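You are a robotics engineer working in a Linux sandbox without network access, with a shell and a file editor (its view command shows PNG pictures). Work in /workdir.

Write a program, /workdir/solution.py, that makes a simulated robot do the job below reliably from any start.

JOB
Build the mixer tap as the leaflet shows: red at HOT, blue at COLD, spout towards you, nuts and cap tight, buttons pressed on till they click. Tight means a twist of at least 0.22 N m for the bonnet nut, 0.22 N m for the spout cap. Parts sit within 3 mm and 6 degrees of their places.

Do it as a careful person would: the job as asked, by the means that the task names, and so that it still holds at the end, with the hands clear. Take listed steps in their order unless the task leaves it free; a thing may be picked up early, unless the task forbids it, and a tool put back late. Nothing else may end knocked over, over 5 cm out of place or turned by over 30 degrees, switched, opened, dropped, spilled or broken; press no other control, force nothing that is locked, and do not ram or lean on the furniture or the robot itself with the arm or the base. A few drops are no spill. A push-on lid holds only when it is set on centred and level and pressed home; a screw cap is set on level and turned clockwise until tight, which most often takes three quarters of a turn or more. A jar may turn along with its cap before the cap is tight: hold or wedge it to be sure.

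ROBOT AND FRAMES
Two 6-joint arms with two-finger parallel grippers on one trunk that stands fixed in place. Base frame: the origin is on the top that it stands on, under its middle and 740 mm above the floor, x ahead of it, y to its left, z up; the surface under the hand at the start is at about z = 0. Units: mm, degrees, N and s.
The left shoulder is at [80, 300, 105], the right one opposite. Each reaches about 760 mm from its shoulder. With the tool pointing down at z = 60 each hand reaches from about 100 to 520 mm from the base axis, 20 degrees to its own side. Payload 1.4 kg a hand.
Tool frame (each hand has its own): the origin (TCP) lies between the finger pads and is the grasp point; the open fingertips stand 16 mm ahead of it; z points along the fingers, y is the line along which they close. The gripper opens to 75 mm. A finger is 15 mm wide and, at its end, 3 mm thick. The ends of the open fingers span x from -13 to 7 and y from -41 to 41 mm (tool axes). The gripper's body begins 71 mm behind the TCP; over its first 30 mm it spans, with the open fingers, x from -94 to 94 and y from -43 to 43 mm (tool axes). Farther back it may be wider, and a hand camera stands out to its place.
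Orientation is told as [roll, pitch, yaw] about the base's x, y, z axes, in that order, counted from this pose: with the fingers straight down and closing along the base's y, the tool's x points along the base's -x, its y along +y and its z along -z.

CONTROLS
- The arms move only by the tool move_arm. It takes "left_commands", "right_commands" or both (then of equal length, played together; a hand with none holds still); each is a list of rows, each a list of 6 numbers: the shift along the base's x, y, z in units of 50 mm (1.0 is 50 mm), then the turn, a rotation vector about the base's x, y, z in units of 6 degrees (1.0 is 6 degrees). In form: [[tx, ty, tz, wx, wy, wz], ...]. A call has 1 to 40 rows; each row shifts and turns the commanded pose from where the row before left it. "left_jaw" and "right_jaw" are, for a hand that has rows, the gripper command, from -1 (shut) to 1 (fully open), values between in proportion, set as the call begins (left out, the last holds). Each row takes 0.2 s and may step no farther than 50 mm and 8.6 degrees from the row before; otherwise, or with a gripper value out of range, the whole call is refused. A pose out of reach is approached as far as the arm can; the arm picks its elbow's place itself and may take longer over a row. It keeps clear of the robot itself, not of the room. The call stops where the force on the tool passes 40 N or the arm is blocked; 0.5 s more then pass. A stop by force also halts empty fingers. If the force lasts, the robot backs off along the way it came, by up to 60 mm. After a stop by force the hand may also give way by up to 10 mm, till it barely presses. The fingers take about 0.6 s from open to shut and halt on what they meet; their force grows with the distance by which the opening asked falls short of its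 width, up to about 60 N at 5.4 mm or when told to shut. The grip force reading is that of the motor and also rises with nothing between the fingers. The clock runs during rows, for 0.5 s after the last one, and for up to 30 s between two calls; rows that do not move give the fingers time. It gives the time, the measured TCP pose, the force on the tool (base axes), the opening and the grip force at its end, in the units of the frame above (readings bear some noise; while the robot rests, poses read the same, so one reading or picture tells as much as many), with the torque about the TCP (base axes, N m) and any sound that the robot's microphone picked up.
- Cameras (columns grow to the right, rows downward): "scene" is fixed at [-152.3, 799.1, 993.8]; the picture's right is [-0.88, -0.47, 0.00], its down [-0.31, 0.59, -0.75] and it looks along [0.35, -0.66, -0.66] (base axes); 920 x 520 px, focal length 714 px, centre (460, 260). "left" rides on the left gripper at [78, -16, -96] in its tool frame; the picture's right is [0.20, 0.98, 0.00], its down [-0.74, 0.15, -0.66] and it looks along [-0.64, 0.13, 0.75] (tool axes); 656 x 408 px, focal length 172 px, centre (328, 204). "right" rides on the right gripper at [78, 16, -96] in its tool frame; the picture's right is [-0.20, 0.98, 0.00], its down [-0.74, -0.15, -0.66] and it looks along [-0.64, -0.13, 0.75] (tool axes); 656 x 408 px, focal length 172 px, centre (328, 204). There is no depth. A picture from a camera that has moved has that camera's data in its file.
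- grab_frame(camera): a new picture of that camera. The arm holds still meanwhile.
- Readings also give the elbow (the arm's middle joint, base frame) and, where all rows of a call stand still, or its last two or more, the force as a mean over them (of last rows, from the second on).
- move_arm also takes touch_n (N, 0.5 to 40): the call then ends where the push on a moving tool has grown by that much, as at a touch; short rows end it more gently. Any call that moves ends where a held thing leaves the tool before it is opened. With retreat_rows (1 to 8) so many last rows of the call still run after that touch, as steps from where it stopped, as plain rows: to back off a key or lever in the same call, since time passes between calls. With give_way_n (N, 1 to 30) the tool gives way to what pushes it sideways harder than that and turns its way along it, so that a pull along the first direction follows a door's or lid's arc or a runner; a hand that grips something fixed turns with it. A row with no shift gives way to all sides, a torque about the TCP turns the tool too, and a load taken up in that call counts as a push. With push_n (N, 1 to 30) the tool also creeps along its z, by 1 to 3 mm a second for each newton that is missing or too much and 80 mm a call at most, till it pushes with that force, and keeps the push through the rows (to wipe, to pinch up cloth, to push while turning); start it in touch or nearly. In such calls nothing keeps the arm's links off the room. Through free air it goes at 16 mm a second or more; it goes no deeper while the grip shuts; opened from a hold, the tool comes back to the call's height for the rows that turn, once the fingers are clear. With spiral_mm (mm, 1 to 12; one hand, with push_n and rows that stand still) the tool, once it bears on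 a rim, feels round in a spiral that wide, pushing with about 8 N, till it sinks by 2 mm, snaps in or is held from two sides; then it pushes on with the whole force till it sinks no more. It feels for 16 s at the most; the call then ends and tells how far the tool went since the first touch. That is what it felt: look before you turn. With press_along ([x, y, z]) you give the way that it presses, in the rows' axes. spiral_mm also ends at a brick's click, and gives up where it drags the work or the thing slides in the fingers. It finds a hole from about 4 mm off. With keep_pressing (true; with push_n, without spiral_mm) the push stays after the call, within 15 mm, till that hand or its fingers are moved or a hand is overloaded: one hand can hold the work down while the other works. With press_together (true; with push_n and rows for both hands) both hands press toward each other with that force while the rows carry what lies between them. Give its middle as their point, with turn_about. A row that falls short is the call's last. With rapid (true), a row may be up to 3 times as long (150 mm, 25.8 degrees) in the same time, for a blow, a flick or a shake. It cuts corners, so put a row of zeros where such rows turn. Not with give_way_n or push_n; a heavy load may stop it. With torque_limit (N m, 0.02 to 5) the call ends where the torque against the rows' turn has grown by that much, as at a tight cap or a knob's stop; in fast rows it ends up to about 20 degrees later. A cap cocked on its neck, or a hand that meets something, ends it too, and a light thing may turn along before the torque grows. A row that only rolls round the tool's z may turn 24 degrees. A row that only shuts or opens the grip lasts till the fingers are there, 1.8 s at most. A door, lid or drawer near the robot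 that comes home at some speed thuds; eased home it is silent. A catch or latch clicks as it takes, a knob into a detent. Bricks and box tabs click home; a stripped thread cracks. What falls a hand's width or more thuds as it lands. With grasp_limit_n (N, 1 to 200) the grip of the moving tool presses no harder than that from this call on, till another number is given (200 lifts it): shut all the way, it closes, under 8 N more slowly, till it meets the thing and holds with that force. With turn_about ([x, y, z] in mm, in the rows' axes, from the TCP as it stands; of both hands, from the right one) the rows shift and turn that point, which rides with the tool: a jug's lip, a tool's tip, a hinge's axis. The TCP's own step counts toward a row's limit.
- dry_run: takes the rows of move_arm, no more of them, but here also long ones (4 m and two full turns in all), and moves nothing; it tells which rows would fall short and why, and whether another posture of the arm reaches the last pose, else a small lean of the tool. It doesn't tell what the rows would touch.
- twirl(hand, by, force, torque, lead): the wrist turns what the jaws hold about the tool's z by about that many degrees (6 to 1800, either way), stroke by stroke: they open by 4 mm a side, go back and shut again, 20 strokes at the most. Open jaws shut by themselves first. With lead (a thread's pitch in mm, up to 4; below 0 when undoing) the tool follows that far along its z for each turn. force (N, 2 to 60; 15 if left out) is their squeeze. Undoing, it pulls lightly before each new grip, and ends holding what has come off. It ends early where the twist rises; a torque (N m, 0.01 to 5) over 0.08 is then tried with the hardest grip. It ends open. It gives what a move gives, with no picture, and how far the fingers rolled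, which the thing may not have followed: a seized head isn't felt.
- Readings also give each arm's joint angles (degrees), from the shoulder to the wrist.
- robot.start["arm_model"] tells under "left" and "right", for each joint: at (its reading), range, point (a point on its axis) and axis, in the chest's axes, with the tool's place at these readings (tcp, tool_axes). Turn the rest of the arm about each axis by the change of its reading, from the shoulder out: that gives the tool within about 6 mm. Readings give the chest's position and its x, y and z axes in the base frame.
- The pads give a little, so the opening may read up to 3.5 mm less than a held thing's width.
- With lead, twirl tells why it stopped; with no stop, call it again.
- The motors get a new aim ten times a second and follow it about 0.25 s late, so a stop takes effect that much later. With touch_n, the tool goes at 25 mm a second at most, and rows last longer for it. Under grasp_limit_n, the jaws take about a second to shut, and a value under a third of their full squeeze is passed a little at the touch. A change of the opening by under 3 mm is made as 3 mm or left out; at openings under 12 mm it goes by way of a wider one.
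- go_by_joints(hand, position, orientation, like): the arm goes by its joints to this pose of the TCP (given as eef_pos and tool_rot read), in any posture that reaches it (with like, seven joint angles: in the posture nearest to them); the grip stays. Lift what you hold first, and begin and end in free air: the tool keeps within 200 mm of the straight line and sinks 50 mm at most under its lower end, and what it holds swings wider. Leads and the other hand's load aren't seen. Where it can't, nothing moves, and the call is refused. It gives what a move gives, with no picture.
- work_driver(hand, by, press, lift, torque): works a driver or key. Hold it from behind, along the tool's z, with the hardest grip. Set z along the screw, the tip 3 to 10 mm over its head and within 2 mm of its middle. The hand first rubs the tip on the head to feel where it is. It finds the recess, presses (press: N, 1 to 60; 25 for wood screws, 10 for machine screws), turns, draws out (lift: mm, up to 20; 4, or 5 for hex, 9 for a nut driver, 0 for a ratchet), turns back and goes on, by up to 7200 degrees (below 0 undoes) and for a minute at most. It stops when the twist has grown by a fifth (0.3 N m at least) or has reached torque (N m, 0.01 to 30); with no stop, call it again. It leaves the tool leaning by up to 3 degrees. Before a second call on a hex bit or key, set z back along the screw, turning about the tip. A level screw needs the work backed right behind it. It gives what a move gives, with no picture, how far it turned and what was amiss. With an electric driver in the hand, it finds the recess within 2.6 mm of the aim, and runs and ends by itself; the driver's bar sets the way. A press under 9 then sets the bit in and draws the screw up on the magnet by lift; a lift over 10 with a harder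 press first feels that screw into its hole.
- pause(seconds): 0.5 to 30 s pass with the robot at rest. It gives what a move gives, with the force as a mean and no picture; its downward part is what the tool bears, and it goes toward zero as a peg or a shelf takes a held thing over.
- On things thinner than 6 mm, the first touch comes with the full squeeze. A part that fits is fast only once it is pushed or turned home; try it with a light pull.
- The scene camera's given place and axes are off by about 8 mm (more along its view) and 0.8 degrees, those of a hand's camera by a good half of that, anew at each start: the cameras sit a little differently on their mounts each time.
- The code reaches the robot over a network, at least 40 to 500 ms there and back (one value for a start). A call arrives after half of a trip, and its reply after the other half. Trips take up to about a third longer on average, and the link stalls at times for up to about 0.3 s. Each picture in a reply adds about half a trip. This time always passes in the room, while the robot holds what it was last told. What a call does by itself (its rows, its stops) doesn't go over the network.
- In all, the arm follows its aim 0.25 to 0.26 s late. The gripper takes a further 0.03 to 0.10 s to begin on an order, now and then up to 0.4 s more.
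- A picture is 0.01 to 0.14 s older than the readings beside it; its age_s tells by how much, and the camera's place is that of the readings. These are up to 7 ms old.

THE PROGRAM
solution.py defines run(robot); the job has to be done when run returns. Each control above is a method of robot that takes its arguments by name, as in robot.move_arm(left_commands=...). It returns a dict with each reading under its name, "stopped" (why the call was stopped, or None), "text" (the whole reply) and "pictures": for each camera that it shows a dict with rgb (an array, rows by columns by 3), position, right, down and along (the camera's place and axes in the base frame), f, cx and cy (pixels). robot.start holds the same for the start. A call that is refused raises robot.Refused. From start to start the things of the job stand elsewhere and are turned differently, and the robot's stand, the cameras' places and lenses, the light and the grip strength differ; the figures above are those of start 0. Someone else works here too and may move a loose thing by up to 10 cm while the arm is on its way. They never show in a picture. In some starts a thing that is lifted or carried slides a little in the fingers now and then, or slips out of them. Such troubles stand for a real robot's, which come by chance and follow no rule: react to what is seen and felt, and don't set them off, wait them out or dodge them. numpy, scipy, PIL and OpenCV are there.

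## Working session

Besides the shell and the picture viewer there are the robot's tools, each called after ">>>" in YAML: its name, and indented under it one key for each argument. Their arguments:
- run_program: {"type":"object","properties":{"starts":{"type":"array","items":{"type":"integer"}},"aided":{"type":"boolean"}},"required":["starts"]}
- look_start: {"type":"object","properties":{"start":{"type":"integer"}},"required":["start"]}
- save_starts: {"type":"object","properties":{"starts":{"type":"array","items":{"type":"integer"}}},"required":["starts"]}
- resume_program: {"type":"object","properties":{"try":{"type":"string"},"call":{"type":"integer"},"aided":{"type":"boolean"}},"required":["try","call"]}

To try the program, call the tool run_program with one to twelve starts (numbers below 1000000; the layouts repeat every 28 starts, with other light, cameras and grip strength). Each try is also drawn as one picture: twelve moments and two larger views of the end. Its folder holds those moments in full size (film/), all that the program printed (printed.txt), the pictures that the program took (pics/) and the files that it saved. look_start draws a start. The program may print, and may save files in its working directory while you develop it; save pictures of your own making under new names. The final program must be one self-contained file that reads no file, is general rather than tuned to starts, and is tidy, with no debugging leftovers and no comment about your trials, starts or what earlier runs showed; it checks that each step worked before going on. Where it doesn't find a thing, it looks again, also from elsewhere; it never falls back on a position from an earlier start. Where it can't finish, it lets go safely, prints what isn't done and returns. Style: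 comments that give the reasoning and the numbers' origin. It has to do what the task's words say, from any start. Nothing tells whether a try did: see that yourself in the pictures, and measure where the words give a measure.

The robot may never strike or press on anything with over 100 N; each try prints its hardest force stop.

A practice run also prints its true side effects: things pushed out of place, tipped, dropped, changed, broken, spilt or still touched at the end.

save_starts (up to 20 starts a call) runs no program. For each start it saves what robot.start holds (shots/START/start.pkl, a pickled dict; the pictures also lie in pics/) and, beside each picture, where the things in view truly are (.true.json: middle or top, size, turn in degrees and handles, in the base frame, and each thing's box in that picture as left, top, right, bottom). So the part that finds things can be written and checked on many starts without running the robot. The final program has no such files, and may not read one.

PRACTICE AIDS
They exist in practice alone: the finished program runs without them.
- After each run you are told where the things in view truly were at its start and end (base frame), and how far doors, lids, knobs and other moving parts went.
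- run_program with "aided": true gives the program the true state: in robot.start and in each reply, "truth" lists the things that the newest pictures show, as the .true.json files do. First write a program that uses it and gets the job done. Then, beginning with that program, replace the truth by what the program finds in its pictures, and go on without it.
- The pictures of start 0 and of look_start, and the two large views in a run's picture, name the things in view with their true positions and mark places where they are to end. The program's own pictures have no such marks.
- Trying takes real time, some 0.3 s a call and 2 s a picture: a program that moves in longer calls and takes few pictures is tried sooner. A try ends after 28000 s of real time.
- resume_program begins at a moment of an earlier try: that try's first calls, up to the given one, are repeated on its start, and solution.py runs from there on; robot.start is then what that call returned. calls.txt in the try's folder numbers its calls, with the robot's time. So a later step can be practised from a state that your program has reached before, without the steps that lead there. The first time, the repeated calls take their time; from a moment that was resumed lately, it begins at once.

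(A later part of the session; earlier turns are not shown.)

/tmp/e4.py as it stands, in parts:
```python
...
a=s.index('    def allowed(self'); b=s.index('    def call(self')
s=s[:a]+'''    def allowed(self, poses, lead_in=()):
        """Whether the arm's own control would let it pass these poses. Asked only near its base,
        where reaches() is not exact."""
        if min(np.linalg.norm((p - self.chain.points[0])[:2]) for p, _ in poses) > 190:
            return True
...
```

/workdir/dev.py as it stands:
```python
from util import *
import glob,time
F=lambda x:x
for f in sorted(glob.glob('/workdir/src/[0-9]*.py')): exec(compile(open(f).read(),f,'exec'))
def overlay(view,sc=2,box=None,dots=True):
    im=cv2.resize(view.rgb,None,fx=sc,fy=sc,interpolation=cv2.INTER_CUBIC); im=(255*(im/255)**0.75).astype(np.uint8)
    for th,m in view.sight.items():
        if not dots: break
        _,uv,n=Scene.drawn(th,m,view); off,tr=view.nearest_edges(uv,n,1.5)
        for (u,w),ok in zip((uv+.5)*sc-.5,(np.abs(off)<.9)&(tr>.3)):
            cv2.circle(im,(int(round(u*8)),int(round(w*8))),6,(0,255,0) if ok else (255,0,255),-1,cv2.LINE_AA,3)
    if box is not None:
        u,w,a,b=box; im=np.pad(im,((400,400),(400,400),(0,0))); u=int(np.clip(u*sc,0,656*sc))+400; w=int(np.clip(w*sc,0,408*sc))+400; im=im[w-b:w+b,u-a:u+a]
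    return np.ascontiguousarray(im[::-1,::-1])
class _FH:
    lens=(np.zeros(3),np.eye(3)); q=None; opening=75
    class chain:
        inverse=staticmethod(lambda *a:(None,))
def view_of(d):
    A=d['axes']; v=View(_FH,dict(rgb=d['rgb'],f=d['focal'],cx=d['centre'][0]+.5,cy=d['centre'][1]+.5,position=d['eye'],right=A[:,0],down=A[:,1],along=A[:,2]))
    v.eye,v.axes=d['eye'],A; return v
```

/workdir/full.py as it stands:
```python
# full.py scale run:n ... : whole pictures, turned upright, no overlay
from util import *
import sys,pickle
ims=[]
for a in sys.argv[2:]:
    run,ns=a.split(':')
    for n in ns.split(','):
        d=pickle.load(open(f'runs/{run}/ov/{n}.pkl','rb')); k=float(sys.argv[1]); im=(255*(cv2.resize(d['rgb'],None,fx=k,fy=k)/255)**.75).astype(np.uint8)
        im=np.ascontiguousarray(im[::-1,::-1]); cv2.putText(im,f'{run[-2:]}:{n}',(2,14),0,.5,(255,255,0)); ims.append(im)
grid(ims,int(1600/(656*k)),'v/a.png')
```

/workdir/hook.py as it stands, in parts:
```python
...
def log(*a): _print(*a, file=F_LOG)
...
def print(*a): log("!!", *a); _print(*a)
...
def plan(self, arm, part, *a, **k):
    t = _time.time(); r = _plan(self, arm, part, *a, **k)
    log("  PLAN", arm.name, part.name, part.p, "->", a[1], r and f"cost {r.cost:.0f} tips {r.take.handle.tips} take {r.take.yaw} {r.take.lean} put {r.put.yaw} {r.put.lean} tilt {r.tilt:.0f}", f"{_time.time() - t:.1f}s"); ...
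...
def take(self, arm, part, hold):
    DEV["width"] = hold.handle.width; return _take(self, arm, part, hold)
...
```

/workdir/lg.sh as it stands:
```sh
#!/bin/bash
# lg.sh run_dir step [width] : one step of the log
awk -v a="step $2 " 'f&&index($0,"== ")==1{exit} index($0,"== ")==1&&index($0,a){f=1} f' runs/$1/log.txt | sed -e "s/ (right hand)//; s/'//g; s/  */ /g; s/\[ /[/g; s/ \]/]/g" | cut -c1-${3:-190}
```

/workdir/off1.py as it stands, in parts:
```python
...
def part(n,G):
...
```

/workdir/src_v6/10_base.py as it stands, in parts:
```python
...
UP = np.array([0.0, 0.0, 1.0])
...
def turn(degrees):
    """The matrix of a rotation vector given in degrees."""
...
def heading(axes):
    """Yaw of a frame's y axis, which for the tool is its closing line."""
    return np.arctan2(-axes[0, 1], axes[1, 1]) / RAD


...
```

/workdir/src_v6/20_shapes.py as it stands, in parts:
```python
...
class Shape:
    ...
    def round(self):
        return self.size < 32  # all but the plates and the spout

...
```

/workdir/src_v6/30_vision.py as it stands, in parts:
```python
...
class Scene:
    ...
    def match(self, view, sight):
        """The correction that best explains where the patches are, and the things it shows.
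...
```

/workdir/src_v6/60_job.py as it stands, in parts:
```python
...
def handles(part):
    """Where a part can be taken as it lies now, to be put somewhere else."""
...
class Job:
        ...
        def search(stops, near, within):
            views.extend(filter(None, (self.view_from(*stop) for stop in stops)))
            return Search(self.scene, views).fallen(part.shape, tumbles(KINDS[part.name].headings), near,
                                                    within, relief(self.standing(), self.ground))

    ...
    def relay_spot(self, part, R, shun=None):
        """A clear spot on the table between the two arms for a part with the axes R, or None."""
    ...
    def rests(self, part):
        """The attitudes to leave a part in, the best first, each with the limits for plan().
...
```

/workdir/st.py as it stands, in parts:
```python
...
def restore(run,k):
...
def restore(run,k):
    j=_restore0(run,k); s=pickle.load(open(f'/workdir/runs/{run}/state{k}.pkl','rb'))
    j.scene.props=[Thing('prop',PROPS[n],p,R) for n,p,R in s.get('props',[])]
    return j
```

```bash
cd /workdir && ./lg.sh 024_start146 5 170 | grep -v settle | sed -n '76,125p' | sed -e 's/hd -[0-9.]* sw//'; grep -B3 -A1 blocked runs/019_start123/log.txt | cut -c1-200 | head -12
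```

```text
 LOOK 101 insert/align cold cartridge sup 0.8 at [1.6 -100.6 76.6] tilt [-0.5 0.3]  -0.17 inhand [-1. -0.2 48.] 0.2 
 LOOK 102 insert/align cold cartridge sup 0.75 at [1. -99.7 77.3] tilt [-0.3 0.1]  -0.11 inhand [-1. -0.2 48.] 0.3 
 LOOK 103 insert/align cold cartridge sup 0.8 at [0.2 -100.3 76.6] tilt [-0.1 0.2]  -0.04 inhand [-1. -0.2 48.] 0.5 
 506 #307 r insert/touch 9 {touch_n: 10} tcp [-2. -98.9 120.4] F [-1.5 -0.2 0.7] w 8.7 g 41.1 foot [-1.8 -99.5 72.4] stopped in row 4: TOUCH
 LOOK 104 insert/arrived cold cartridge sup 0.68 at [-2.2 -100.1 72.7] tilt [0.2 0.3]  -0.00 inhand [-1. -0.2 47.9] 0.6 
 523 #309 r insert/push 3 {push_n: 10, press_along: [0, 0, -1], spiral_mm: 3} tcp [-2.7 -101.2 120.4] F [1.9 0.2 10.7] w 8.7 g 41.2 foot [-2.3 -100.9 72.4] the right tool
 LOOK 105 insert/arrived cold cartridge sup 0.77 at [-2.5 -99.8 72.8] tilt [-0.2 -1.2]  0.05 inhand [-1.1 -0.2 47.9] 0.7 
 525 #311 r place/insert 3 tcp [1.8 -103.4 122.7] F [-2. 0.1 -1.9] w 8.7 g 41.7 foot [2.2 -104.7 74.8]
 LOOK 106 place/insert cold cartridge sup 0.86 at [3.3 -106.2 74.4] tilt [-0.2 1.2]  0.07 inhand [-1.1 -0.2 47.9] 0.8 
 LOOK 107 insert/align cold cartridge sup 0.84 at [0.6 -101. 75.7] tilt [0.1 0.3]  0.11 inhand [-1.1 -0.2 47.9] 0.8 
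 LOOK 108 insert/align cold cartridge sup 0.86 at [0.4 -100.2 76.9] tilt [-0.3 0.1]  0.14 inhand [-1.1 -0.2 47.9] 0.9 
 530 #318 r insert/touch 9 {touch_n: 10} tcp [-2.8 -100.3 120.2] F [-0.6 -0.5 2.] w 8.7 g 41.0 foot [-2.3 -100.8 72.3] stopped in row 4: TOUCH
 LOOK 109 insert/arrived cold cartridge sup 0.74 at [-2.7 -100.3 72.8] tilt [-0.3 0.]  0.16 inhand [-1.1 -0.2 47.9] 0.9 
 548 #320 r insert/push 3 {push_n: 10, press_along: [0, 0, -1], spiral_mm: 3} tcp [-3.5 -102.1 120.2] F [2.2 1.3 11.] w 8.7 g 40.9 foot [-3.4 -101.6 72.3] the right tool 
 LOOK 110 insert/arrived cold cartridge sup 0.77 at [-3.6 -100.1 72.8] tilt [0. -1.3]  0.17 inhand [-1.1 -0.2 47.8] 1.0 
 550 #322 r place/insert 4 tcp [0.7 -101.7 123.] F [-1.4 0.3 -0.7] w 8.7 g 41.1 foot [0.9 -102.9 75.2]
 LOOK 111 place/insert cold cartridge sup 0.8 at [1.2 -104.6 74.8] tilt [-0.1 1.3]  0.19 inhand [-1.1 -0.2 47.8] 1.0 
 LOOK 112 insert/align cold cartridge sup 0.82 at [0.8 -100.7 76.7] tilt [-0.1 0.2]  0.20 inhand [-1.1 -0.2 47.8] 1.0 
 LOOK 113 insert/align cold cartridge sup 0.84 at [0.4 -100.7 76.4] tilt [-0. 0.2]  0.22 inhand [-1.1 -0.2 47.8] 1.0 
 LOOK 114 insert/align cold cartridge sup 0.84 at [0.4 -100.5 76.5] tilt [-0. 0.2]  0.23 inhand [-1.1 -0.2 47.8] 1.1 
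 559 #333 r insert/touch 9 {touch_n: 10} tcp [-1.7 -99.9 120.] F [-1.7 0.8 -1.] w 8.7 g 40.9 foot [-1.6 -100.3 72.2] stopped in row 4: TOUCH
 LOOK 115 insert/arrived cold cartridge sup 0.81 at [-1.8 -100.5 72.8] tilt [-0.1 0.2]  0.24 inhand [-1.1 -0.2 47.8] 1.1 
 576 #335 r insert/push 3 {push_n: 10, press_along: [0, 0, -1], spiral_mm: 3} tcp [-2.6 -102.4 120.3] F [2.6 0.1 10.1] w 8.7 g 40.5 foot [-2.3 -101.7 72.4] the right tool
 LOOK 116 insert/arrived cold cartridge sup 0.81 at [-2.2 -100.1 72.8] tilt [-0.3 -1.5]  0.25 inhand [-1.1 -0.2 47.8] 1.1 
 578 #337 r place/insert 4 tcp [-0.5 -103.4 121.9] F [-2.3 -0.2 -1.1] w 8.7 g 41.1 foot [-0.7 -105. 74.1]
 LOOK 117 place/insert cold cartridge sup 0.8 at [0.2 -106.7 73.9] tilt [0.1 1.8]  0.25 inhand [-1.1 -0.2 47.8] 1.1 
 LOOK 118 insert/align cold cartridge sup 0.84 at [0.3 -100.1 76.9] tilt [-0.1 -0.1]  0.26 inhand [-1.1 -0.2 47.8] 1.1 
 582 #342 r insert/touch 9 {touch_n: 10} tcp [-1.3 -99.1 120.5] F [-2. -0.3 0.8] w 8.7 g 40.9 foot [-1.2 -99.2 72.7] stopped in row 4: TOUCH
 LOOK 119 insert/arrived cold cartridge sup 0.77 at [-1.8 -100. 73.] tilt [0.1 -0.]  0.27 inhand [-1.1 -0.2 47.8] 1.1 
 600 #344 r insert/push 3 {push_n: 10, press_along: [0, 0, -1], spiral_mm: 3} tcp [-1.5 -102.3 120.3] F [2.5 1.1 9.2] w 8.7 g 40.8 foot [-1.9 -101.6 72.5] the right tool 
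 LOOK 120 insert/arrived cold cartridge sup 0.77 at [-2.2 -99.9 72.7] tilt [0.6 -1.3]  0.27 inhand [-1.1 -0.2 47.8] 1.1 
 601 #346 r place/insert 3 tcp [0.4 -103. 122.9] F [-0.1 -0.1 -0.1] w 8.7 g 41.6 foot [0.6 -104.3 75.1]
 LOOK 121 place/insert cold cartridge sup 0.8 at [0.7 -105.6 74.4] tilt [-0.1 1.4]  0.28 inhand [-1.1 -0.2 47.8] 1.2 
 603 #348 r place/insert 4 tcp [2.5 -99.9 128.9] F [-0.2 -0.5 -0.8] w 8.7 g 40.3 foot [3.3 -100.2 81.1]
!! Trouble: the cold cartridge does not go down its post.
 608 #349 r travel/travel 19 tcp [-83. 192. 59.3] F [-1.1 -0.1 0.6] w 8.7 g 40.6 foot [-82.4 192.4 11.5]
 LOOK 122 recover/set_down cold cartridge sup 0.82 at [-82.2 192.1 12.5] tilt [-0.4 -0.7]  0.27 inhand [-1.2 -0.2 47.8] 1.2 
 612 #353 r set_down/touch 6 {touch_n: 6} tcp [-82.3 193.4 47.] F [0.5 -0.3 4.7] w 8.7 g 41.0 foot [-82. 193.6 -0.8]
 614 #354 r set_down/let_go 4 {right_jaw: -0.46} tcp [-82.2 193. 46.4] F [-1. -1.6 0.1] w 19.8 g 0.0
 616 #355 r let_go/withdraw 7 tcp [-81.6 193. 89.5] F [0.4 -0.1 -0.4] w 19.8 g 0.0
 LOOK 123 recover/set_down cold cartridge sup 0.82 at [-82. 192.7 -0.1] tilt [-0. -0.]  0.18 
 PLAN right cold cartridge [240.9 -0.2 -0.1] -> [320.3 -293.6 47.5] cost 10 tips [0. 0. 34.] take 85 0 put 25 0.0 tilt 0 0.3s
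 619 #357 r travel/travel 13 {right_jaw: -0.15} tcp [-82.2 193.7 88.5] F [-1. -1.6 -0.1] w 31.8 g 0.0
 LOOK 124 take/approach cold cartridge sup 0.88 at [-81.9 192.8 -0.1] tilt [-0. -0.]  0.05 
 621 #359 r take/approach 6 tcp [-82. 192.3 52.8] F [-0.2 -0.9 -0.3] w 31.8 g 0.0
 LOOK 125 take/approach cold cartridge sup 0.83 at [-81.8 192.8 -0.2] tilt [-0. -0.]  -0.06 
 625 #362 r take/take 5 {grasp_limit_n: 40, right_jaw: -1.0} tcp [-80.2 194.2 49.2] F [-1.2 -1.5 1.] w 8.7 g 38.0
 626 #363 r take/take 4 tcp [-79.9 194.5 62.8] F [0.1 0.4 -0.8] w 8.7 g 37.4 foot [-80.1 193. 13.4]
 LOOK 126 take/take cold cartridge sup 0.89 at [-80.2 193.8 12.4] tilt [0.3 0.2]  -0.58 inhand [1.6 -0.2 49.5] -0.5 
 631 #365 r travel/travel 19 tcp [0.2 -98.7 143.2] F [-1. 0.5 -0.9] w 8.7 g 37.9 foot [-1.1 -99.6 93.7]
  1076 #574 r align/settle 4  tcp [ -0.9 -79.3 143.8] F [-4.  22.5  4.2] w 43.0 g 37.7 foot [ -6.7 -76.2 116.5]
  LOOK 190 insert/align tap knob sup 0.55 at [ -6.7 -75.2 116.8] tilt [ 1.2 -6.6] hd -110.0 sw 0.03 inhand [ 4.1 -0.  27.8] 2.3 {'base plate': 0.23, 'bonnet nut': 0.35}
  1077 #576 r align/settle 4  tcp [ -1.1 -79.2 143.4] F [-3.8 25.3  8.2] w 43.0 g 37.6 foot [ -6.7 -76.  116.1]
  1079 #577 r align/settle 4  tcp [ -2.6 -74.3 144.3] F [-0.8  2.3 -0.1] w 43.0 g 37.8 foot [ -8.4 -70.5 117. ] stopped in row 4 (right hand): the arm was blocked
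!! Trouble: the right hand was stopped on its way (stopped in row 4 (right hand): the arm was blocked; the commanded pose is now the measured one).
  1083 #578 r travel/travel 18  tcp [-83.9 186.4  38.6] F [-0.4 -0.2  2.8] w 43.0 g 37.3 foot [-86.1 181.6  10.9]
```

```bash
cd /workdir && for f in runs/022_*/log.txt runs/024_*/log.txt; do awk -v f=$f '/^== /{h=$2" "$3} /spiral_mm/{c[h]++} END{s=""; for(k in c) s=s" "k":"c[k]; if(s) print f, s}' $f; done; python3 - <<'E'
import re,glob,numpy as np,collections
# lateral offset of the foot right after the first touch at each gate
D=collections.defaultdict(list)
for f in glob.glob('/workdir/runs/02[24]_*/log.txt'):
    name=None; post=0; prev=None
    L=open(f).read().split('\n')
    for i,l in enumerate(L):
        m=re.match(r'== (.*) (-?[\d.]+) step',l)
        if m: name,post=m[1],float(m[2])
        if 'insert/touch' in l and i+1<len(L) and 'arrived' in L[i+1]:
            m=re.search(r' at \[(.*?)\]',L[i+1])
            if m:
                v=np.array(m[1].split(),float); v[1]-=post; D[name].append(v)
for k,v in D.items():
    v=np.array(v); print(k,len(v),v[:,:2].mean(0).round(1),v[:,:2].std(0).round(1), np.abs(v[:,:2]).max(0))
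E
```

```text
runs/022_start140/log.txt  cold cartridge:1 tap knob:1
runs/022_start141/log.txt  cold button:1 tap knob:1
runs/022_start142/log.txt  diverter 0.0:1
runs/022_start144/log.txt  cold button:1 hot cartridge:1
runs/022_start145/log.txt  valve seat:1 bearing ring:1
runs/022_start148/log.txt  cold button:1 hot cartridge:1
runs/022_start150/log.txt  hot button:1 spout 0.0:2 hot cartridge:1 tap knob:2
runs/022_start155/log.txt  hot button:1 tap knob:1
runs/022_start156/log.txt  hot button:1 cold cartridge:1 tap knob:1
runs/022_start157/log.txt  hot button:1 cold cartridge:2 hot cartridge:1 bonnet nut:2
runs/022_start166/log.txt  hot button:1 cold cartridge:1 tap knob:1
runs/024_start146/log.txt  cold cartridge:4 tap knob:1
runs/024_start158/log.txt  cold button:1
runs/024_start159/log.txt  cold cartridge:1
runs/024_start160/log.txt  cold button:2 hot cartridge:1 tap knob:1
runs/024_start161/log.txt  cold button:1 base plate:1 cold cartridge:1 tap knob:1
runs/024_start163/log.txt  cold cartridge:1 hot cartridge:1 tap knob:1 bonnet nut:1
runs/024_start164/log.txt  tap knob:1
runs/024_start165/log.txt  cold cartridge:1 tap knob:2
base plate 42 [ 0.1 -0.1] [0.5 0.5] [2.  1.4]
deck cover 42 [-0.2  0.2] [0.4 0.5] [0.8 1.2]
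valve seat 41 [ 0.1 -0. ] [0.5 0.4] [1.  0.9]
hot cartridge 21 [-0.5 -0.7] [0.4 0.5] [1.2 2.2]
cold cartridge 28 [-1.5 -0.1] [0.6 0.4] [2.7 1.2]
bonnet nut 121 [0.3 0. ] [0.5 0.4] [1.5 1.2]
bell cover 80 [-0.1  0.1] [0.6 0.5] [2.  1.5]
tap knob 46 [0.1 0.1] [0.8 0.4] [2.  1.3]
hot button 21 [ 0.2 -0.1] [0.5 0.6] [1.2 1.7]
cold button 21 [0.1 0. ] [0.8 0.2] [1.9 0.5]
diverter 20 [0. 0.] [0.6 0.3] [2.  0.8]
bearing ring 37 [-0.  -0.2] [0.3 0.2] [0.7 0.6]
spout 19 [-0.3  0.1] [0.9 0.4] [2.3 0.9]
spout cap 18 [ 0. -0.] [0.3 0.1] [0.5 0.2]
```

```bash
cd /workdir && cat src/30_vision.py
```

```text
# ---------------------------------------------------------------------------- seeing

def sample(image, uv):
    """Bilinear look-up at the pixel positions uv (two leading axes), zero outside."""
    return cv2.remap(image, uv.astype(np.float32), None, cv2.INTER_LINEAR)


class Thing:
    """A shape with a pose: in the base frame or, while it is held, in its hand's tool frame."""

    def __init__(self, name, shape, p=None, R=np.eye(3)):
        self.name, self.shape, self.p, self.R, self.hand = name, shape, p, R, None
        self.slots = self.swell_slot = None  # where the scene keeps its uncertainty
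        self.swell = 0.0       # share by which light and blur make it look larger than it is
        self.last_place = np.array([300.0, -100.0, 0.0])
        self.loose = True      # someone may move it, and it may slip
        self.sought = False    # whether it has been looked for since it was lost
        self.missed = False    # whether it has been missed in passing when it had not moved
        self.tried = []        # places and yaws at which a hand has had a go at it
        self.support = None    # share of its edges that the last picture showed, if in view
        self.firm = 1.0        # the same in the first picture since it last shifted in the hand

    def pose(self):
        if self.hand is None:
            return self.p, self.R
        return self.hand.p + self.hand.R @ self.p, self.hand.R @ self.R

    def middle(self):
        p, R = self.pose()
        return p + R @ self.shape.middle

    def lose(self):
        self.last_place, self.p, self.hand = self.pose()[0], None, None
        self.loose, self.sought = True, False


class Model:
    """How far an arm's readings are from the truth; the pictures teach it."""
    OFFSET, SLACK, SAG = slice(0, 6), slice(6, 12), slice(12, 18)
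    SHIFT, TILT, MOUNT = slice(18, 21), slice(21, 23), slice(23, 29)
    # Spreads in mm and degrees, from fitting camera poses to pictures of known things.
    # Slack is the part of a joint's error that changes from move to move.
    PLAY = np.array([0.1, 0.12, 0.12, 0.25, 0.25, 0.25])
    SPREAD = np.r_[1, 1, 1.5, 2.5, 2.5, 2.5, PLAY, 0, 1, 1, 2, 2, 0, 7, 5, 4, 0.7, 1.2,
                   4, 4, 4, 0.6, 0.6, 0.6]

    def __init__(self, scene, start, name):
        self.name, self.side = name, 1 if name == "right" else -1
        self.chain = Chain(start["arm_model"][name], np.array(start["chest position"]))
        self.errors, self.slots = np.zeros(len(self.SPREAD)), scene.reserve(self.SPREAD)
        self.fingers = scene.add(name + " fingers", hand_shape(self.side, 75), swell=0)
        self.fingers.p, self.fingers.hand, self.fingers.loose = np.zeros(3), self, False
        # The position readings have a bias that the cameras' places have not.
        self.bias = np.zeros(3)
        self.note(start)
        picture, (p, R) = start["pictures"][name], self.read
        self.lens = np.array([78.3, 16.3 * self.side, -96]), R.T @ camera_axes(picture)
        self.bias = np.array(picture["position"]) - R @ self.lens[0] - p
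        self.note(start)
        self.last_seen = self.q
        scene.hands.append(self)

    def note(self, reply):
        """Takes over a reply's readings."""
        angles = Rotation.from_euler("xyz", reply[self.name + "_tool_rot"], degrees=True)
        self.read = np.array(reply[self.name + "_eef_pos"]) + self.bias, angles.as_matrix() @ TOOL_DOWN
        listed = np.array(reply[self.name + "_joint angles"])[JOINTS]
        self.q = self.chain.inverse(*self.read, listed)[0]
        self.opening = reply[self.name + "_gripper_width"]
        self.finger_force = reply[self.name + "_finger_force"]
        self.force = np.array(reply[self.name + "_contact_force"])
        self.locate()

    def bent(self, q):
        """What to add to the joint readings q, and the levers of the hand's weight."""
        p, R, axes, points = self.chain.forward(q)
        levers = (np.cross(UP, p - 110 * R[:, 2] - points) * axes).sum(1) / 300
        e = self.errors
        return e[self.OFFSET] + e[self.SLACK] + e[self.SAG] * levers, levers

    def stand(self):
        """The turn and shift that take the arm's own frame to the world."""
        tilt, foot = turn(np.r_[self.errors[self.TILT], 0]), self.chain.points[0]
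        return tilt, foot - tilt @ foot + self.errors[self.SHIFT]

    def locate(self):
        """Works out the tool's true pose, and the motion that each error gives it."""
        bend, levers = self.bent(self.q)
        p, R, axes, points = self.chain.forward(self.q + bend)
        tilt, shift = self.stand()
        self.p, self.R = tilt @ p + shift, tilt @ R
        joints = twists(axes, points + shift)
        self.motions = np.hstack([joints, joints, joints * levers,
                                  free_twists(self.chain.points[0])[:, :5], np.zeros((6, 6))])

    def camera(self):
        mount = self.errors[self.MOUNT]
        return self.p + self.R @ (self.lens[0] + mount[:3]), self.R @ turn(mount[3:]) @ self.lens[1]


def camera_axes(picture):
    rough = np.array([picture["right"], picture["down"], picture["along"]]).T
    return Rotation.from_matrix(rough).as_matrix()


class View:
    """A hand camera's picture, prepared for finding edges."""

    def __init__(self, hand, picture):
        self.hand, self.rgb, self.focal = hand, picture["rgb"], picture["f"]
        self.centre = np.array([picture["cx"], picture["cy"]]) - 0.5
        R = camera_axes(picture) @ hand.lens[1].T
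        self.tcp = np.array(picture["position"]) - R @ hand.lens[0]
        self.q = hand.chain.inverse(self.tcp, R, hand.q)[0]
        self.opening, self.tint = hand.opening, None
        # Brightness and two colour differences, scaled to a common exposure.
        rgb = cv2.GaussianBlur(self.rgb.astype(np.float32), (0, 0), 0.7)
        rgb *= 150 / np.percentile(rgb[::4, ::4].mean(2), 80)
        image = cv2.transform(rgb, np.array([[1 / 3] * 3, [1.5, -1.5, 0], [0, 1.5, -1.5]]))
        # The edges' direction as a doubled angle, so that dark-to-light equals light-to-dark;
        # slopes well over 5 grey levels a pixel, twice the wood's grain, all count alike.
        smooth = cv2.GaussianBlur(image, (0, 0), 0.6)
        gx, gy = cv2.Sobel(smooth, -1, 1, 0) / 8, cv2.Sobel(smooth, -1, 0, 1) / 8
        xx, yy, xy = (gx * gx).sum(2), (gy * gy).sum(2), (gx * gy).sum(2)
        grain = np.dstack([xx - yy, 2 * xy]) / (xx + yy + 25)[..., None]
        # Whole numbers take half the memory.
        self.image, self.grain = (16 * image).astype(np.int16), (1000 * grain).astype(np.int16)

    def project(self, points):
        local = (points - self.eye) @ self.axes
        return local[..., :2] / np.maximum(local[..., 2:], 1) * self.focal + self.centre

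    def normals(self, points, tangents):
        """Where edge samples fall in the picture, and the edges' normals there."""
        uv = self.project(points)
        along = self.project(points + 0.2 * tangents) - uv
        along /= np.linalg.norm(along, axis=-1, keepdims=True) + 1e-9
        return uv, along[..., ::-1] * (1, -1)

    def pulls(self, points, normals):
        """n x 6: pixels that points move along the normals for a motion (shift, spin)."""
        local = (points - self.eye) @ self.axes
        outward = (normals * local[:, :2]).sum(1) / local[:, 2]
        pull = np.c_[normals, -outward] * (self.focal / local[:, 2:]) @ self.axes.T
        return np.hstack([pull, np.cross(points, pull)])

    def inside(self, points, border=4):
        uv = self.project(points)
        ahead = (points - self.eye) @ self.axes[:, 2] > 25
        return ahead & (np.abs(uv - self.centre) < self.centre - border).all(-1)

    def mask(self, things):
        """Notes which pixels are clear of these things, with a margin."""
        covered = np.zeros(self.rgb.shape[:2], np.uint8)
        for thing in things:
            p, R = thing.pose()
            for solid in thing.shape.solids:
                uv = np.clip(self.project(solid.corners @ R.T + p), -5000, 5000)
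                cv2.fillConvexPoly(covered, cv2.convexHull(uv.round().astype(np.int32)), 1)
        self.clear = 1 - cv2.dilate(covered, np.ones((7, 7)))

    def agreement(self, uv, normals):
        """From -1 to 1: how well the picture has edges with these normals at uv."""
        grain = sample(self.grain, uv) / np.float32(1000)
        return (grain[..., 0] * (normals[..., 0] ** 2 - normals[..., 1] ** 2)
                + grain[..., 1] * 2 * normals[..., 0] * normals[..., 1])

    def fit(self, marks, p, R):
        """The mean agreement of edge samples whose frame has the pose p, R."""
        uv, normals = self.normals(marks[:, :3] @ R.T + p, marks[:, 3:6] @ R.T)
        return self.agreement(uv[None], normals[None]).mean()

    def nearest_edges(self, uv, normals, reach):
        """Pixels along each normal to the nearest clear edge, and a trust in it from 0 to 1."""
        steps = np.arange(-reach - 1.5, reach + 1.6, 0.5)
        profile = sample(self.image, uv[:, None] + steps[:, None] * normals[:, None]) / 16
        slope = np.linalg.norm(profile[:, 2:] - profile[:, :-2], axis=2)
        slope, steps = (slope[:, :-2] + 2 * slope[:, 1:-1] + slope[:, 2:]) / 4, steps[3:-3]
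        before, here, after = slope[:, :-2], slope[:, 1:-1], slope[:, 2:]
        merit = ((here >= before) & (here > after)) * np.minimum(here, 15)
        merit = merit * np.exp(-0.5 * (steps / (0.6 * reach)) ** 2)
        best = np.arange(len(uv)), merit.argmax(1)
        a, b, c = before[best], here[best], after[best]
        fine = np.clip(0.5 * (a - c) / np.minimum(a - 2 * b + c, -1e-6), -0.5, 0.5)
        return steps[best[1]] + 0.5 * fine, (merit[best] > 0) * np.clip((b - 2) / 5, 0, 1)


class Scene:
    """All poses and both arms' errors, with their joint uncertainty: a Kalman filter.

    Each picture is explained by the edges of the things that are known. That finds the
    camera, and so the fingers, among the things to some tenths of a millimetre, where the
    readings alone are off by a centimetre."""
    SLIDE = (1.5, 0.1, 2, 0.2, 3, 0.2)  # a held part can shift and turn only along the pads

    def __init__(self):
        self.cov = np.zeros((0, 0))
        self.things, self.hands, self.props = [], [], []

    def reserve(self, spread):
        first = len(self.cov)
        self.cov = np.pad(self.cov, (0, len(spread)))
        slots = slice(first, len(self.cov))
        self.loosen(slots, spread)
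        return slots

    def loosen(self, slots, spread):
        self.cov[slots, slots] += np.diag(np.square(spread, dtype=float))

    def add(self, name, shape, swell=0.5):
        """A thing whose place isn't known yet; its edges may seem so many mm too far out."""
        thing = Thing(name, shape)
        thing.slots = self.reserve(np.zeros(6))
        thing.swell_slot = self.reserve([swell / shape.size]).start
        self.things.append(thing)
        return thing

    def put(self, thing, p, R, spread, hand=None):
        """Gives a thing a fresh pose; the spread is in mm along, then degrees about, the axes."""
        thing.p, thing.R, thing.hand = np.array(p, float), R, hand
        self.cov[thing.slots], self.cov[:, thing.slots] = 0, 0
        self.loosen(thing.slots, spread)

    def hand_over(self, thing, p, R, hand):
        """Gives a thing to a hand, at a pose in its tool frame."""
        self.put(thing, p, R, (1, 0.4, 0.6, 0.5, 1.5, 0.7), hand)
        self.doubt_size(thing)
        thing.firm = 0

    def doubt_size(self, thing):
        """Before another background its edges seem to lie otherwise; that is not to pass for depth."""
        self.cov[thing.swell_slot, thing.swell_slot] += (0.4 / thing.shape.size) ** 2

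    def pin(self, thing):
        """Lets a fixed thing define the frame from now on."""
        rows = self.cov[thing.slots]
        self.cov -= rows.T @ np.linalg.solve(rows[:, thing.slots] + 1e-6 * np.eye(6), rows)

    def known(self):
        return [thing for thing in self.things if thing.p is not None]

    def apply(self, step):
        for hand in self.hands:
            hand.errors += step[hand.slots]
            hand.locate()
        for thing in self.known():
            thing.p = thing.p + step[thing.slots][:3]
            thing.R = turn(step[thing.slots][3:]) @ thing.R
            thing.swell += step[thing.swell_slot]

    def motions(self, thing, view):
        """6 x state: how each unknown moves the thing against the camera."""
        motions, hand = np.zeros((6, len(self.cov))), view.hand
        motions[:, thing.slots] = free_twists(thing.pose()[0], hand.R if thing.hand else np.eye(3))
        motions[:3, thing.swell_slot] = view.eye - thing.middle()  # larger looks like nearer
        if thing.hand is None:
            motions[:, hand.slots] = -hand.motions
        motions[:, hand.slots][:, hand.MOUNT] = -free_twists(view.eye, hand.R)
        return motions

    def hidden(self, points, view, things, owners=None):
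        hidden = ~view.inside(points)
        for number, thing in enumerate(things + self.props):
            p, R = thing.pose()
            local, eye = (points - p) @ R, (view.eye - p) @ R
            # Edges lie on solids, so these shrink a little; but keep clear of the fingers' outline.
            grow = np.full(len(points), 0.5 if thing is view.hand.fingers else -0.6)
            if owners is not None:
                grow[owners == number] = -0.6
            for solid in thing.shape.solids:
                hidden |= solid.hides(local, eye, grow)
        return hidden

    def in_sight(self, view):
        """The edge samples that the camera should see, by thing, in the thing's frame."""
        things = [t for t in self.known() if t.hand in (None, view.hand)]
        marks, points = [], []
        for thing in things:
            p, R = thing.pose()
            marks.append(thing.shape.edges((view.eye - p) @ R))
            points.append(marks[-1][:, :3] @ R.T + p)
        owners = np.concatenate([np.full(len(m), k) for k, m in enumerate(marks)])
        shown = ~self.hidden(np.vstack(points), view, things, owners)
        sight = {thing: marks[k][shown[owners == k]] for k, thing in enumerate(things)}
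        if view.opening < 30 or any(t.hand and t.loose for t in things):
            del sight[view.hand.fingers]  # they cover each other, and bend on what they hold
        return {thing: marks for thing, marks in sight.items() if len(marks) >= 6}

    @staticmethod
    def drawn(thing, marks, view):
        p, R = thing.pose()
        points = marks[:, :3] @ R.T + p + thing.swell * (view.eye - thing.middle())
        return (points, *view.normals(points, marks[:, 3:6] @ R.T))

    def support(self, thing, marks, view):
        """The share of a thing's edge samples that have an edge of the picture under them."""
        _, uv, normals = self.drawn(thing, marks, view)
        off, trust = view.nearest_edges(uv, normals, 1.5)
        along = view.agreement(uv[None], normals[None])[0]
        return np.mean((np.abs(off) < 0.9) & (trust > 0.3) & (along > 0.1))

    def swing(self, thing, view):
        """Turns a thing that swivels about its own axis to where its edges are met best."""
        marks, turns = view.sight[thing], [turn(angle * UP) @ thing.R for angle in np.arange(-25, 25, 0.4)]
        thing.R = max(turns, key=lambda R: view.fit(marks, thing.p, R))
        thing.support = self.support(thing, marks, view)

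    @staticmethod
    def sink(thing, marks, view):
        """Follows a held thing that has plainly slid down the pads, farther than the filter reaches."""
        (p, R), down = thing.pose(), unit(-view.hand.R[2] * (1, 0, 1))
        fits = [view.fit(marks, p + depth * view.hand.R @ down, R) for depth in np.arange(0, 20, 0.5)]
        if max(fits) > max(0.3, 0.1 + max(fits[:8])):
            thing.p = thing.p + 0.5 * np.argmax(fits) * down

    def patches(self, view, sight):
        """For each patch: its thing, its shift by the unknowns, and the shifts that match it."""
        found = []
        for thing, marks in sight.items():
            points, uv, normals = self.drawn(thing, marks, view)
            motions = self.motions(thing, view)
            for patch in np.unique(marks[marks[:, 6] >= 0, 6]):
                mine = marks[:, 6] == patch
                if mine.sum() < 6:
                    continue
                middle = points[mine].mean(0)
                shift = view.pulls(np.array([middle, middle]), np.eye(2)) @ motions
                reach = int(np.clip(3.5 * np.sqrt(np.trace(shift @ self.cov @ shift.T)), 4, 36))
                steps = np.arange(-reach, reach + 1.0)
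                grid = np.stack(np.meshgrid(steps, steps), -1).reshape(-1, 2)
                score = view.agreement(grid[:, None] + uv[mine], normals[mine]).mean(1)
                square = score.reshape(len(steps), -1)
                peaks = np.flatnonzero(square == cv2.dilate(square, np.ones((5, 5))))
                peaks = peaks[np.argsort(-score[peaks])[:10]]
                # Samples closer than 4 pixels repeat each other; clutter alone scores about 0.25.
                count = min(mine.sum() * view.focal / np.linalg.norm(middle - view.eye), mine.sum(), 40)
                spread = 0.6 * np.linalg.inv(normals[mine].T @ normals[mine] / mine.sum() + 0.005 * np.eye(2))
                found.append((thing, shift, grid[peaks], (score[peaks] - 0.25) * count, spread))
        return sorted(found, key=lambda patch: -patch[3][0])

    def match(self, view, sight):
        """The correction that best explains where the patches are, and the things it shows.

        A beam search: each patch that is matched narrows where the others may be."""
        patches = self.patches(view, sight)
        if not patches:
            return np.zeros(len(self.cov)), set()
        shifts = np.vstack([patch[1] for patch in patches])
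        joint = shifts @ self.cov @ shifts.T
        for k, patch in enumerate(patches):
            joint[2 * k:2 * k + 2, 2 * k:2 * k + 2] += patch[4]
        beam = [(0.0, np.zeros(len(joint)), joint, {})]
        for k, (_, _, peaks, worth, spread) in enumerate(patches):
            pair, grown = slice(2 * k, 2 * k + 2), list(beam)
            for score, mean, cov, picks in beam:
                inverse, off = np.linalg.inv(cov[pair, pair]), peaks - mean[pair]
                gain = (worth - 0.5 * ((off @ inverse) * off).sum(1)
                        + 0.5 * np.log(np.linalg.det(inverse @ spread)))
                lever = cov[:, pair] @ inverse
                for j in np.flatnonzero(gain > (-4 if len(picks) < 2 else 0))[:4]:
                    grown.append((score + gain[j], mean + lever @ off[j], cov - lever @ cov[pair],
                                  {**picks, k: peaks[j]}))
            beam = sorted(grown, key=lambda guess: -guess[0])[:16]
        picks = beam[0][3]
        if not picks:
            return np.zeros(len(self.cov)), set()
        rows = np.array([(2 * k, 2 * k + 1) for k in picks]).ravel()
        weights = np.linalg.solve(joint[np.ix_(rows, rows)], np.concatenate(list(picks.values())))
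        return self.cov @ shifts[rows].T @ weights, {patches[k][0] for k in picks}

    def evidence(self, view, sight, reach):
        """Information matrix and vector that the edges give on the unknowns."""
        matrix, vector = np.zeros_like(self.cov), np.zeros(len(self.cov))
        for thing, marks in sight.items():
            points, uv, normals = self.drawn(thing, marks, view)
            off, trust = view.nearest_edges(uv, normals, reach)
            pulls = view.pulls(points, normals)
            weight = trust / (1 + (off / (0.3 * reach)) ** 2) / 0.5 ** 2  # half a pixel a sample
            own, pull = (pulls.T * weight) @ pulls, (pulls.T * weight) @ off
            # Light and blur move all of a thing's edges alike, however many samples there are:
            # by about 0.2 pixels across the view, and in depth as if it were that much larger.
            middle = points.mean(0)
            depth = np.linalg.norm(middle - view.eye)
            size = np.linalg.norm(points - middle, axis=1).mean()
            blur = 0.2 * depth / view.focal
            common = free_twists(middle, aligning(UP, middle - view.eye)) * blur
            common *= np.r_[1, 1, max(1, depth / size / 2), np.full(3, 1 / size / RAD)]
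            damp = np.linalg.inv(np.eye(6) + own @ common @ common.T)
            motions = self.motions(thing, view)
            matrix += motions.T @ damp @ own @ motions
            vector += motions.T @ damp @ pull
        return matrix, vector

    def absorb(self, view):
        """Fits the scene to a picture and notes how well each thing in view showed."""
        hand = view.hand
        kept = np.exp(-np.abs(view.q - hand.last_seen).sum() / 40)  # slack changes as joints turn
        slack = np.arange(len(self.cov))[hand.slots][hand.SLACK]
        hand.errors[hand.SLACK] *= kept
        self.cov[slack] *= kept
        self.cov[:, slack] *= kept
        self.cov[slack, slack] += hand.PLAY ** 2 * (1.2 - kept ** 2)
        hand.q = hand.last_seen = view.q
        hand.fingers.shape = hand_shape(hand.side, round(view.opening, 1))

        def shift(step):
            self.apply(step)
            view.eye, view.axes = hand.camera()

        shift(np.zeros(len(self.cov)))
        sight = self.in_sight(view)
        slid = [thing for thing, marks in sight.items() if thing.hand and thing.loose
                and self.support(thing, marks, view) < 0.8 * thing.firm]
        for thing in slid:
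            self.sink(thing, sight[thing], view)
            self.loosen(thing.slots, self.SLIDE)
            self.doubt_size(thing)
        total, matched = self.match(view, sight)
        shift(total)
        view.sight = self.in_sight(view)
        used = {thing: marks for thing, marks in view.sight.items() if thing in matched}
        for reach in (3, 2.5, 2, 2, 1.5, 1.5):
            matrix, vector = self.evidence(view, used, reach)
            gain = self.cov @ np.linalg.inv(np.eye(len(total)) + matrix @ self.cov)
            step = gain @ (vector + matrix @ total) - total
            shift(step)
            total = total + step
        self.cov = (gain + gain.T) / 2
        view.mask([thing for thing in self.known() if thing.hand is hand])
        for thing in self.things:
            thing.support = None
        for thing, marks in view.sight.items():
            thing.support = self.support(thing, marks, view)
        for thing in slid:
            thing.firm = max(thing.support or 0, 0.5)
```

```bash
cd /workdir && cat st.py t18.py ed.py build.py; sed -n '917,939p' runs/024_start160/log.txt | cut -c1-150; grep -n "SEEK" runs/024_start160/log.txt | tail -3;  grep -n "SEEK" runs/024_start165/log.txt | tail -2; python3 full.py 1 024_start160:$(grep SEEK runs/024_start160/log.txt | tail -1 | sed -e 's/.*\[\([0-9]*\), \([0-9]*\),.*/\1,\2/')
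```

```text
from dev import *
def restore(run,k):
    s=pickle.load(open(f'/workdir/runs/{run}/state{k}.pkl','rb'))
    class R:
        start=s['start']; Refused=KeyError; dry_run=staticmethod(lambda **k:dict(text=''))
    j=Job(R); j.ground=s['ground']
    if s['cov'].shape==j.scene.cov.shape: j.scene.cov=s['cov']
    for t,d in zip(j.scene.things,s['things']): t.__dict__.update(d)
    for h,d in zip((j.right,j.left),s['arms']): h.__dict__.update(d); h.note(h.reply)
    return j
_restore0=restore
def restore(run,k):
    j=_restore0(run,k); s=pickle.load(open(f'/workdir/runs/{run}/state{k}.pkl','rb'))
    j.scene.props=[Thing('prop',PROPS[n],p,R) for n,p,R in s.get('props',[])]
    return j
# can a toppled / inverted part be righted? t18.py RUN k names nplaces
from st import *
import sys
np.set_printoptions(suppress=True,precision=0,linewidth=220)
run,k=sys.argv[1],int(sys.argv[2])
for name in sys.argv[3].split(','):
  for at in [(240,0),(200,-150),(430,-100),(350,100),(220,-330),(400,-400)][:int(sys.argv[4])]:
    res=[]; t=time.time()
    for hd in [None,0,90,180,270]:
        j=restore(run,k); part=[p for p in j.parts if p.name==name][0]; part.loose=True; part.tried=[]
        for o in j.parts:
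            if o.loose and o is not part and o.p is not None and np.linalg.norm(o.p[:2]-at)<60: o.p=None
        part.R=OVER if hd is None else aligning(UP,np.array([np.cos(hd*RAD),np.sin(hd*RAD),0])); part.p=np.r_[at,-part.shape.lowest(part.R)]
        out=''; cur=[None]
        def take(arm,part,hold):
            global out; out+=f'{arm.name[0]}{hold.lean}'+('' if part.name==name else '*'); cur[0]=part
        def set_down(arm,p,R,hold,tilt=0):
            global out; cur[0].p,cur[0].R=p,R; out+='U' if slant(R)<5 else 'L' if slant(R)<130 else 'I'
        j.take,j.set_down,j.seek=take,set_down,lambda p:None; part.lose=lambda:None
        try:
            for _ in range(4):
                if slant(part.R)>5: j.relay(part)
        except Trouble: out+='X'
        res.append(out)
    print(name,at,*res,f'{time.time()-t:.0f}s',flush=True)
def sub(f,a,b):
    f=f if '.' in f else __import__('glob').glob(f'/workdir/src/{f}*.py')[0]
    s=open(f).read(); assert s.count(a)==1,(f,a,s.count(a)); open(f,'w').write(s.replace(a,b))
import glob,re,sys
s=''.join(open(f).read() for f in sorted(glob.glob('/workdir/src/[0-9]*.py')))
s=re.sub(r'\bF\(([-0-9.]+)\)',r'\1',s)
for f in sys.argv[1:]: s+=open(f).read()
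compile(s,'solution.py','exec'); open('/workdir/solution.py','w').write(s)
  FALLEN 6 0.68 [ 431.7 -310.5   21.3] axis [-0.87, 0.5, -0.01] hd 58 55s
  PLAN right spout [ 431.8 -310.9   19.9] -> [ 324.7 -191.    59.3] None 0.0s
  PLAN left spout [ 431.8 -310.9   19.9] -> [314.   14.    3.8] None 1.8s
  PLAN right spout [ 431.8 -310.9   19.9] -> [314.   14.    3.8] None 0.5s
  PLAN left spout [ 431.8 -310.9   19.9] -> [314.   14.    3.8] None 1.8s
  PLAN right spout [ 431.8 -310.9   19.9] -> [314.   14.    3.8] None 0.8s
  PLAN left spout [ 431.8 -310.9   19.9] -> [296.   38.    3.8] None 1.7s
  PLAN right spout [ 431.8 -310.9   19.9] -> [296.   38.    3.8] None 0.5s
  PLAN left spout [ 431.8 -310.9   19.9] -> [296.   38.    3.8] None 2.2s
  PLAN right spout [ 431.8 -310.9   19.9] -> [296.   38.    3.8] None 0.6s
  PLAN left spout [ 431.8 -310.9   19.9] -> [284.   14.    3.8] None 2.1s
  PLAN right spout [ 431.8 -310.9   19.9] -> [284.   14.    3.8] None 0.6s
  PLAN left spout [ 431.8 -310.9   19.9] -> [284.   14.    3.8] None 2.4s
  PLAN right spout [ 431.8 -310.9   19.9] -> [284.   14.    3.8] None 0.7s
  PLAN left spout [ 431.8 -310.9   19.9] -> [234.   54.    3.8] None 1.9s
  PLAN right spout [ 431.8 -310.9   19.9] -> [234.   54.    3.8] None 0.4s
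  PLAN left spout [ 431.8 -310.9   19.9] -> [234.   54.    3.8] None 2.3s
  PLAN right spout [ 431.8 -310.9   19.9] -> [234.   54.    3.8] None 1.0s
  PLAN left spout [ 431.8 -310.9   19.9] -> [228.  -72.    3.8] None 1.8s
  PLAN right spout [ 431.8 -310.9   19.9] -> [228.  -72.    3.8] None 0.8s
  PLAN left spout [ 431.8 -310.9   19.9] -> [228.  -72.    3.8] None 1.9s
  PLAN right spout [ 431.8 -310.9   19.9] -> [228.  -72.    3.8] None 0.6s
!! Trouble: neither hand can take the spout.
1182:  SEEK 22 spout [ 432.  -310.7   20.7] 50 [315, 316, 317, 318, 319, 320]
1212:  SEEK 23 spout [ 431.9 -311.1   20.3] 130 [321, 322, 323]
1220:  SEEK 24 spout [ 431.7 -310.3   20.8] 50 [321, 322, 323, 324, 325, 326]
1141:  SEEK 23 diverter [292.  -56.2  38. ] 130 [298, 299, 300]
1149:  SEEK 24 diverter [292.2 -56.2  37.5] 50 [298, 299, 300, 301, 302, 303]
```

View /workdir/v/a.png

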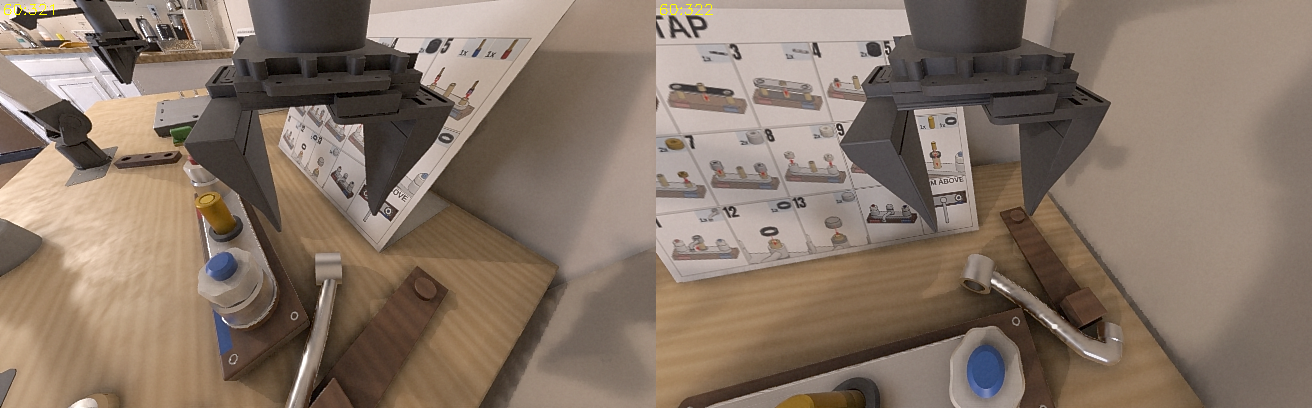

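```bash
cd /workdir && export OMP_NUM_THREADS=1 && cat > t21.py <<'E'
from st import *
import sys
np.set_printoptions(suppress=True,precision=0,linewidth=220)
run=sys.argv[1]
for roll in (90,-90):
  out=[]
  for way in range(0,360,30):
    j=restore(run,16); part=j.spout; part.tried=[]
    R=turn(way*UP)@turn([0,-3.5,0])@turn([roll,0,0]); part.R=R; part.p=j.relay_spot(part,R)
    if part.p is None: out.append(f'{way}:nospot'); continue
    t=time.time(); res='X'
    for (R2,*lim),h in product(j.rests(part)[:5],handles(part)):
        spot=j.relay_spot(part,R2)
        if spot is None: continue
        pl=[(j.plan(a,part,h,spot,R2,15,*lim),a) for a in (j.left,j.right)]; pl=[x for x in pl if x[0]]
        if pl: p,a=min(pl,key=lambda x:x[0].cost); res=f'{a.name[0]}{p.cost:.0f}/{heading(R2):.0f}/y{p.take.yaw}l{p.take.lean}'; break
    out.append(f'{way}:{res}')
  print(roll,*out,flush=True)
E
(time python3 t21.py 024_start160) 2>&1 | tail -5 &
(python3 t21.py 024_start158 > /tmp/b.txt 2>&1); wait; cat /tmp/b.txt
```

```text
-90 0:l40/-40/y45l95 30:l41/-40/y45l95 60:r94/-0/y40l110 90:r93/-0/y40l110 120:r94/-0/y40l110 150:r109/-0/y40l110 180:r53/40/y30l80 210:r71/-80/y210l-55 240:X 270:r43/-40/y240l-90 300:l44/-40/y60l105 330:l39/-40/y45l95

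real	4m8.559s
user	4m6.290s
sys	0m0.600s
90 0:r84/80/y300l110 30:r66/80/y300l110 60:r39/80/y300l90 90:l44/40/y125l-85 120:l43/-0/y120l-90 150:l44/-0/y120l-95 180:l45/-0/y320l90 210:l44/-0/y320l90 240:l42/-0/y320l90 270:l41/-0/y320l90 300:l46/-0/y305l100 330:l52/-0/y305l110
-90 0:l40/-40/y40l95 30:l42/-40/y40l95 60:l44/-40/y40l95 90:r44/-40/y40l95 120:r47/40/y30l80 150:r49/40/y30l80 180:r53/40/y30l80 210:r71/-80/y210l-55 240:X 270:r45/-40/y240l-90 300:l46/-40/y60l110 330:l39/-40/y40l95
```

```bash
cd /workdir && python3 - <<'E'
import cv2, numpy as np, glob
ims=[cv2.imread(f) for f in sorted(glob.glob('/workdir/runs/024_start*/ground.png')) if '163' in f or '146' in f or '158' in f or '164' in f]
cv2.imwrite('/workdir/v/g.png', np.vstack([np.hstack(ims[:2]),np.hstack(ims[2:])]))
E
grep -n "SEEK [45] " runs/024_start163/log.txt | cut -c1-200; sed -n '153,194p' runs/024_start163/log.txt | grep -v "None" | cut -c1-170
```

```text
151:  SEEK 4 deck cover [601.8 180.4  34.1] 50 [29, 30, 31, 32, 33, 34, 35, 36, 37, 38, 39, 40, 41, 42, 43, 44, 45, 46, 47, 48, 49, 50, 51, 52, 53]
201:  SEEK 5 deck cover [609.9 186.3  57.1] 130 [55, 56, 57]
  PLAN left tap knob [511.6 225.8   0.3] -> [240.   0.  -0.] cost 18 tips [0. 0. 5.] take 250 0 put 310 0.0 tilt 0 1.0s
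  318 #129 l travel/travel 16 {'left_jaw': 0.41} tcp [188.7 409.9  49.1] F [-0.6  0.6  0.2] w 52.9 g 0.0
  LOOK 54 take/approach deck cover sup 0.05 at [290.3 368.4  57.1] tilt [38.7  0.7] hd 30.7 sw 0.06 {'deck cover': 0.05}
!! Trouble: the deck cover is not where it was.
```

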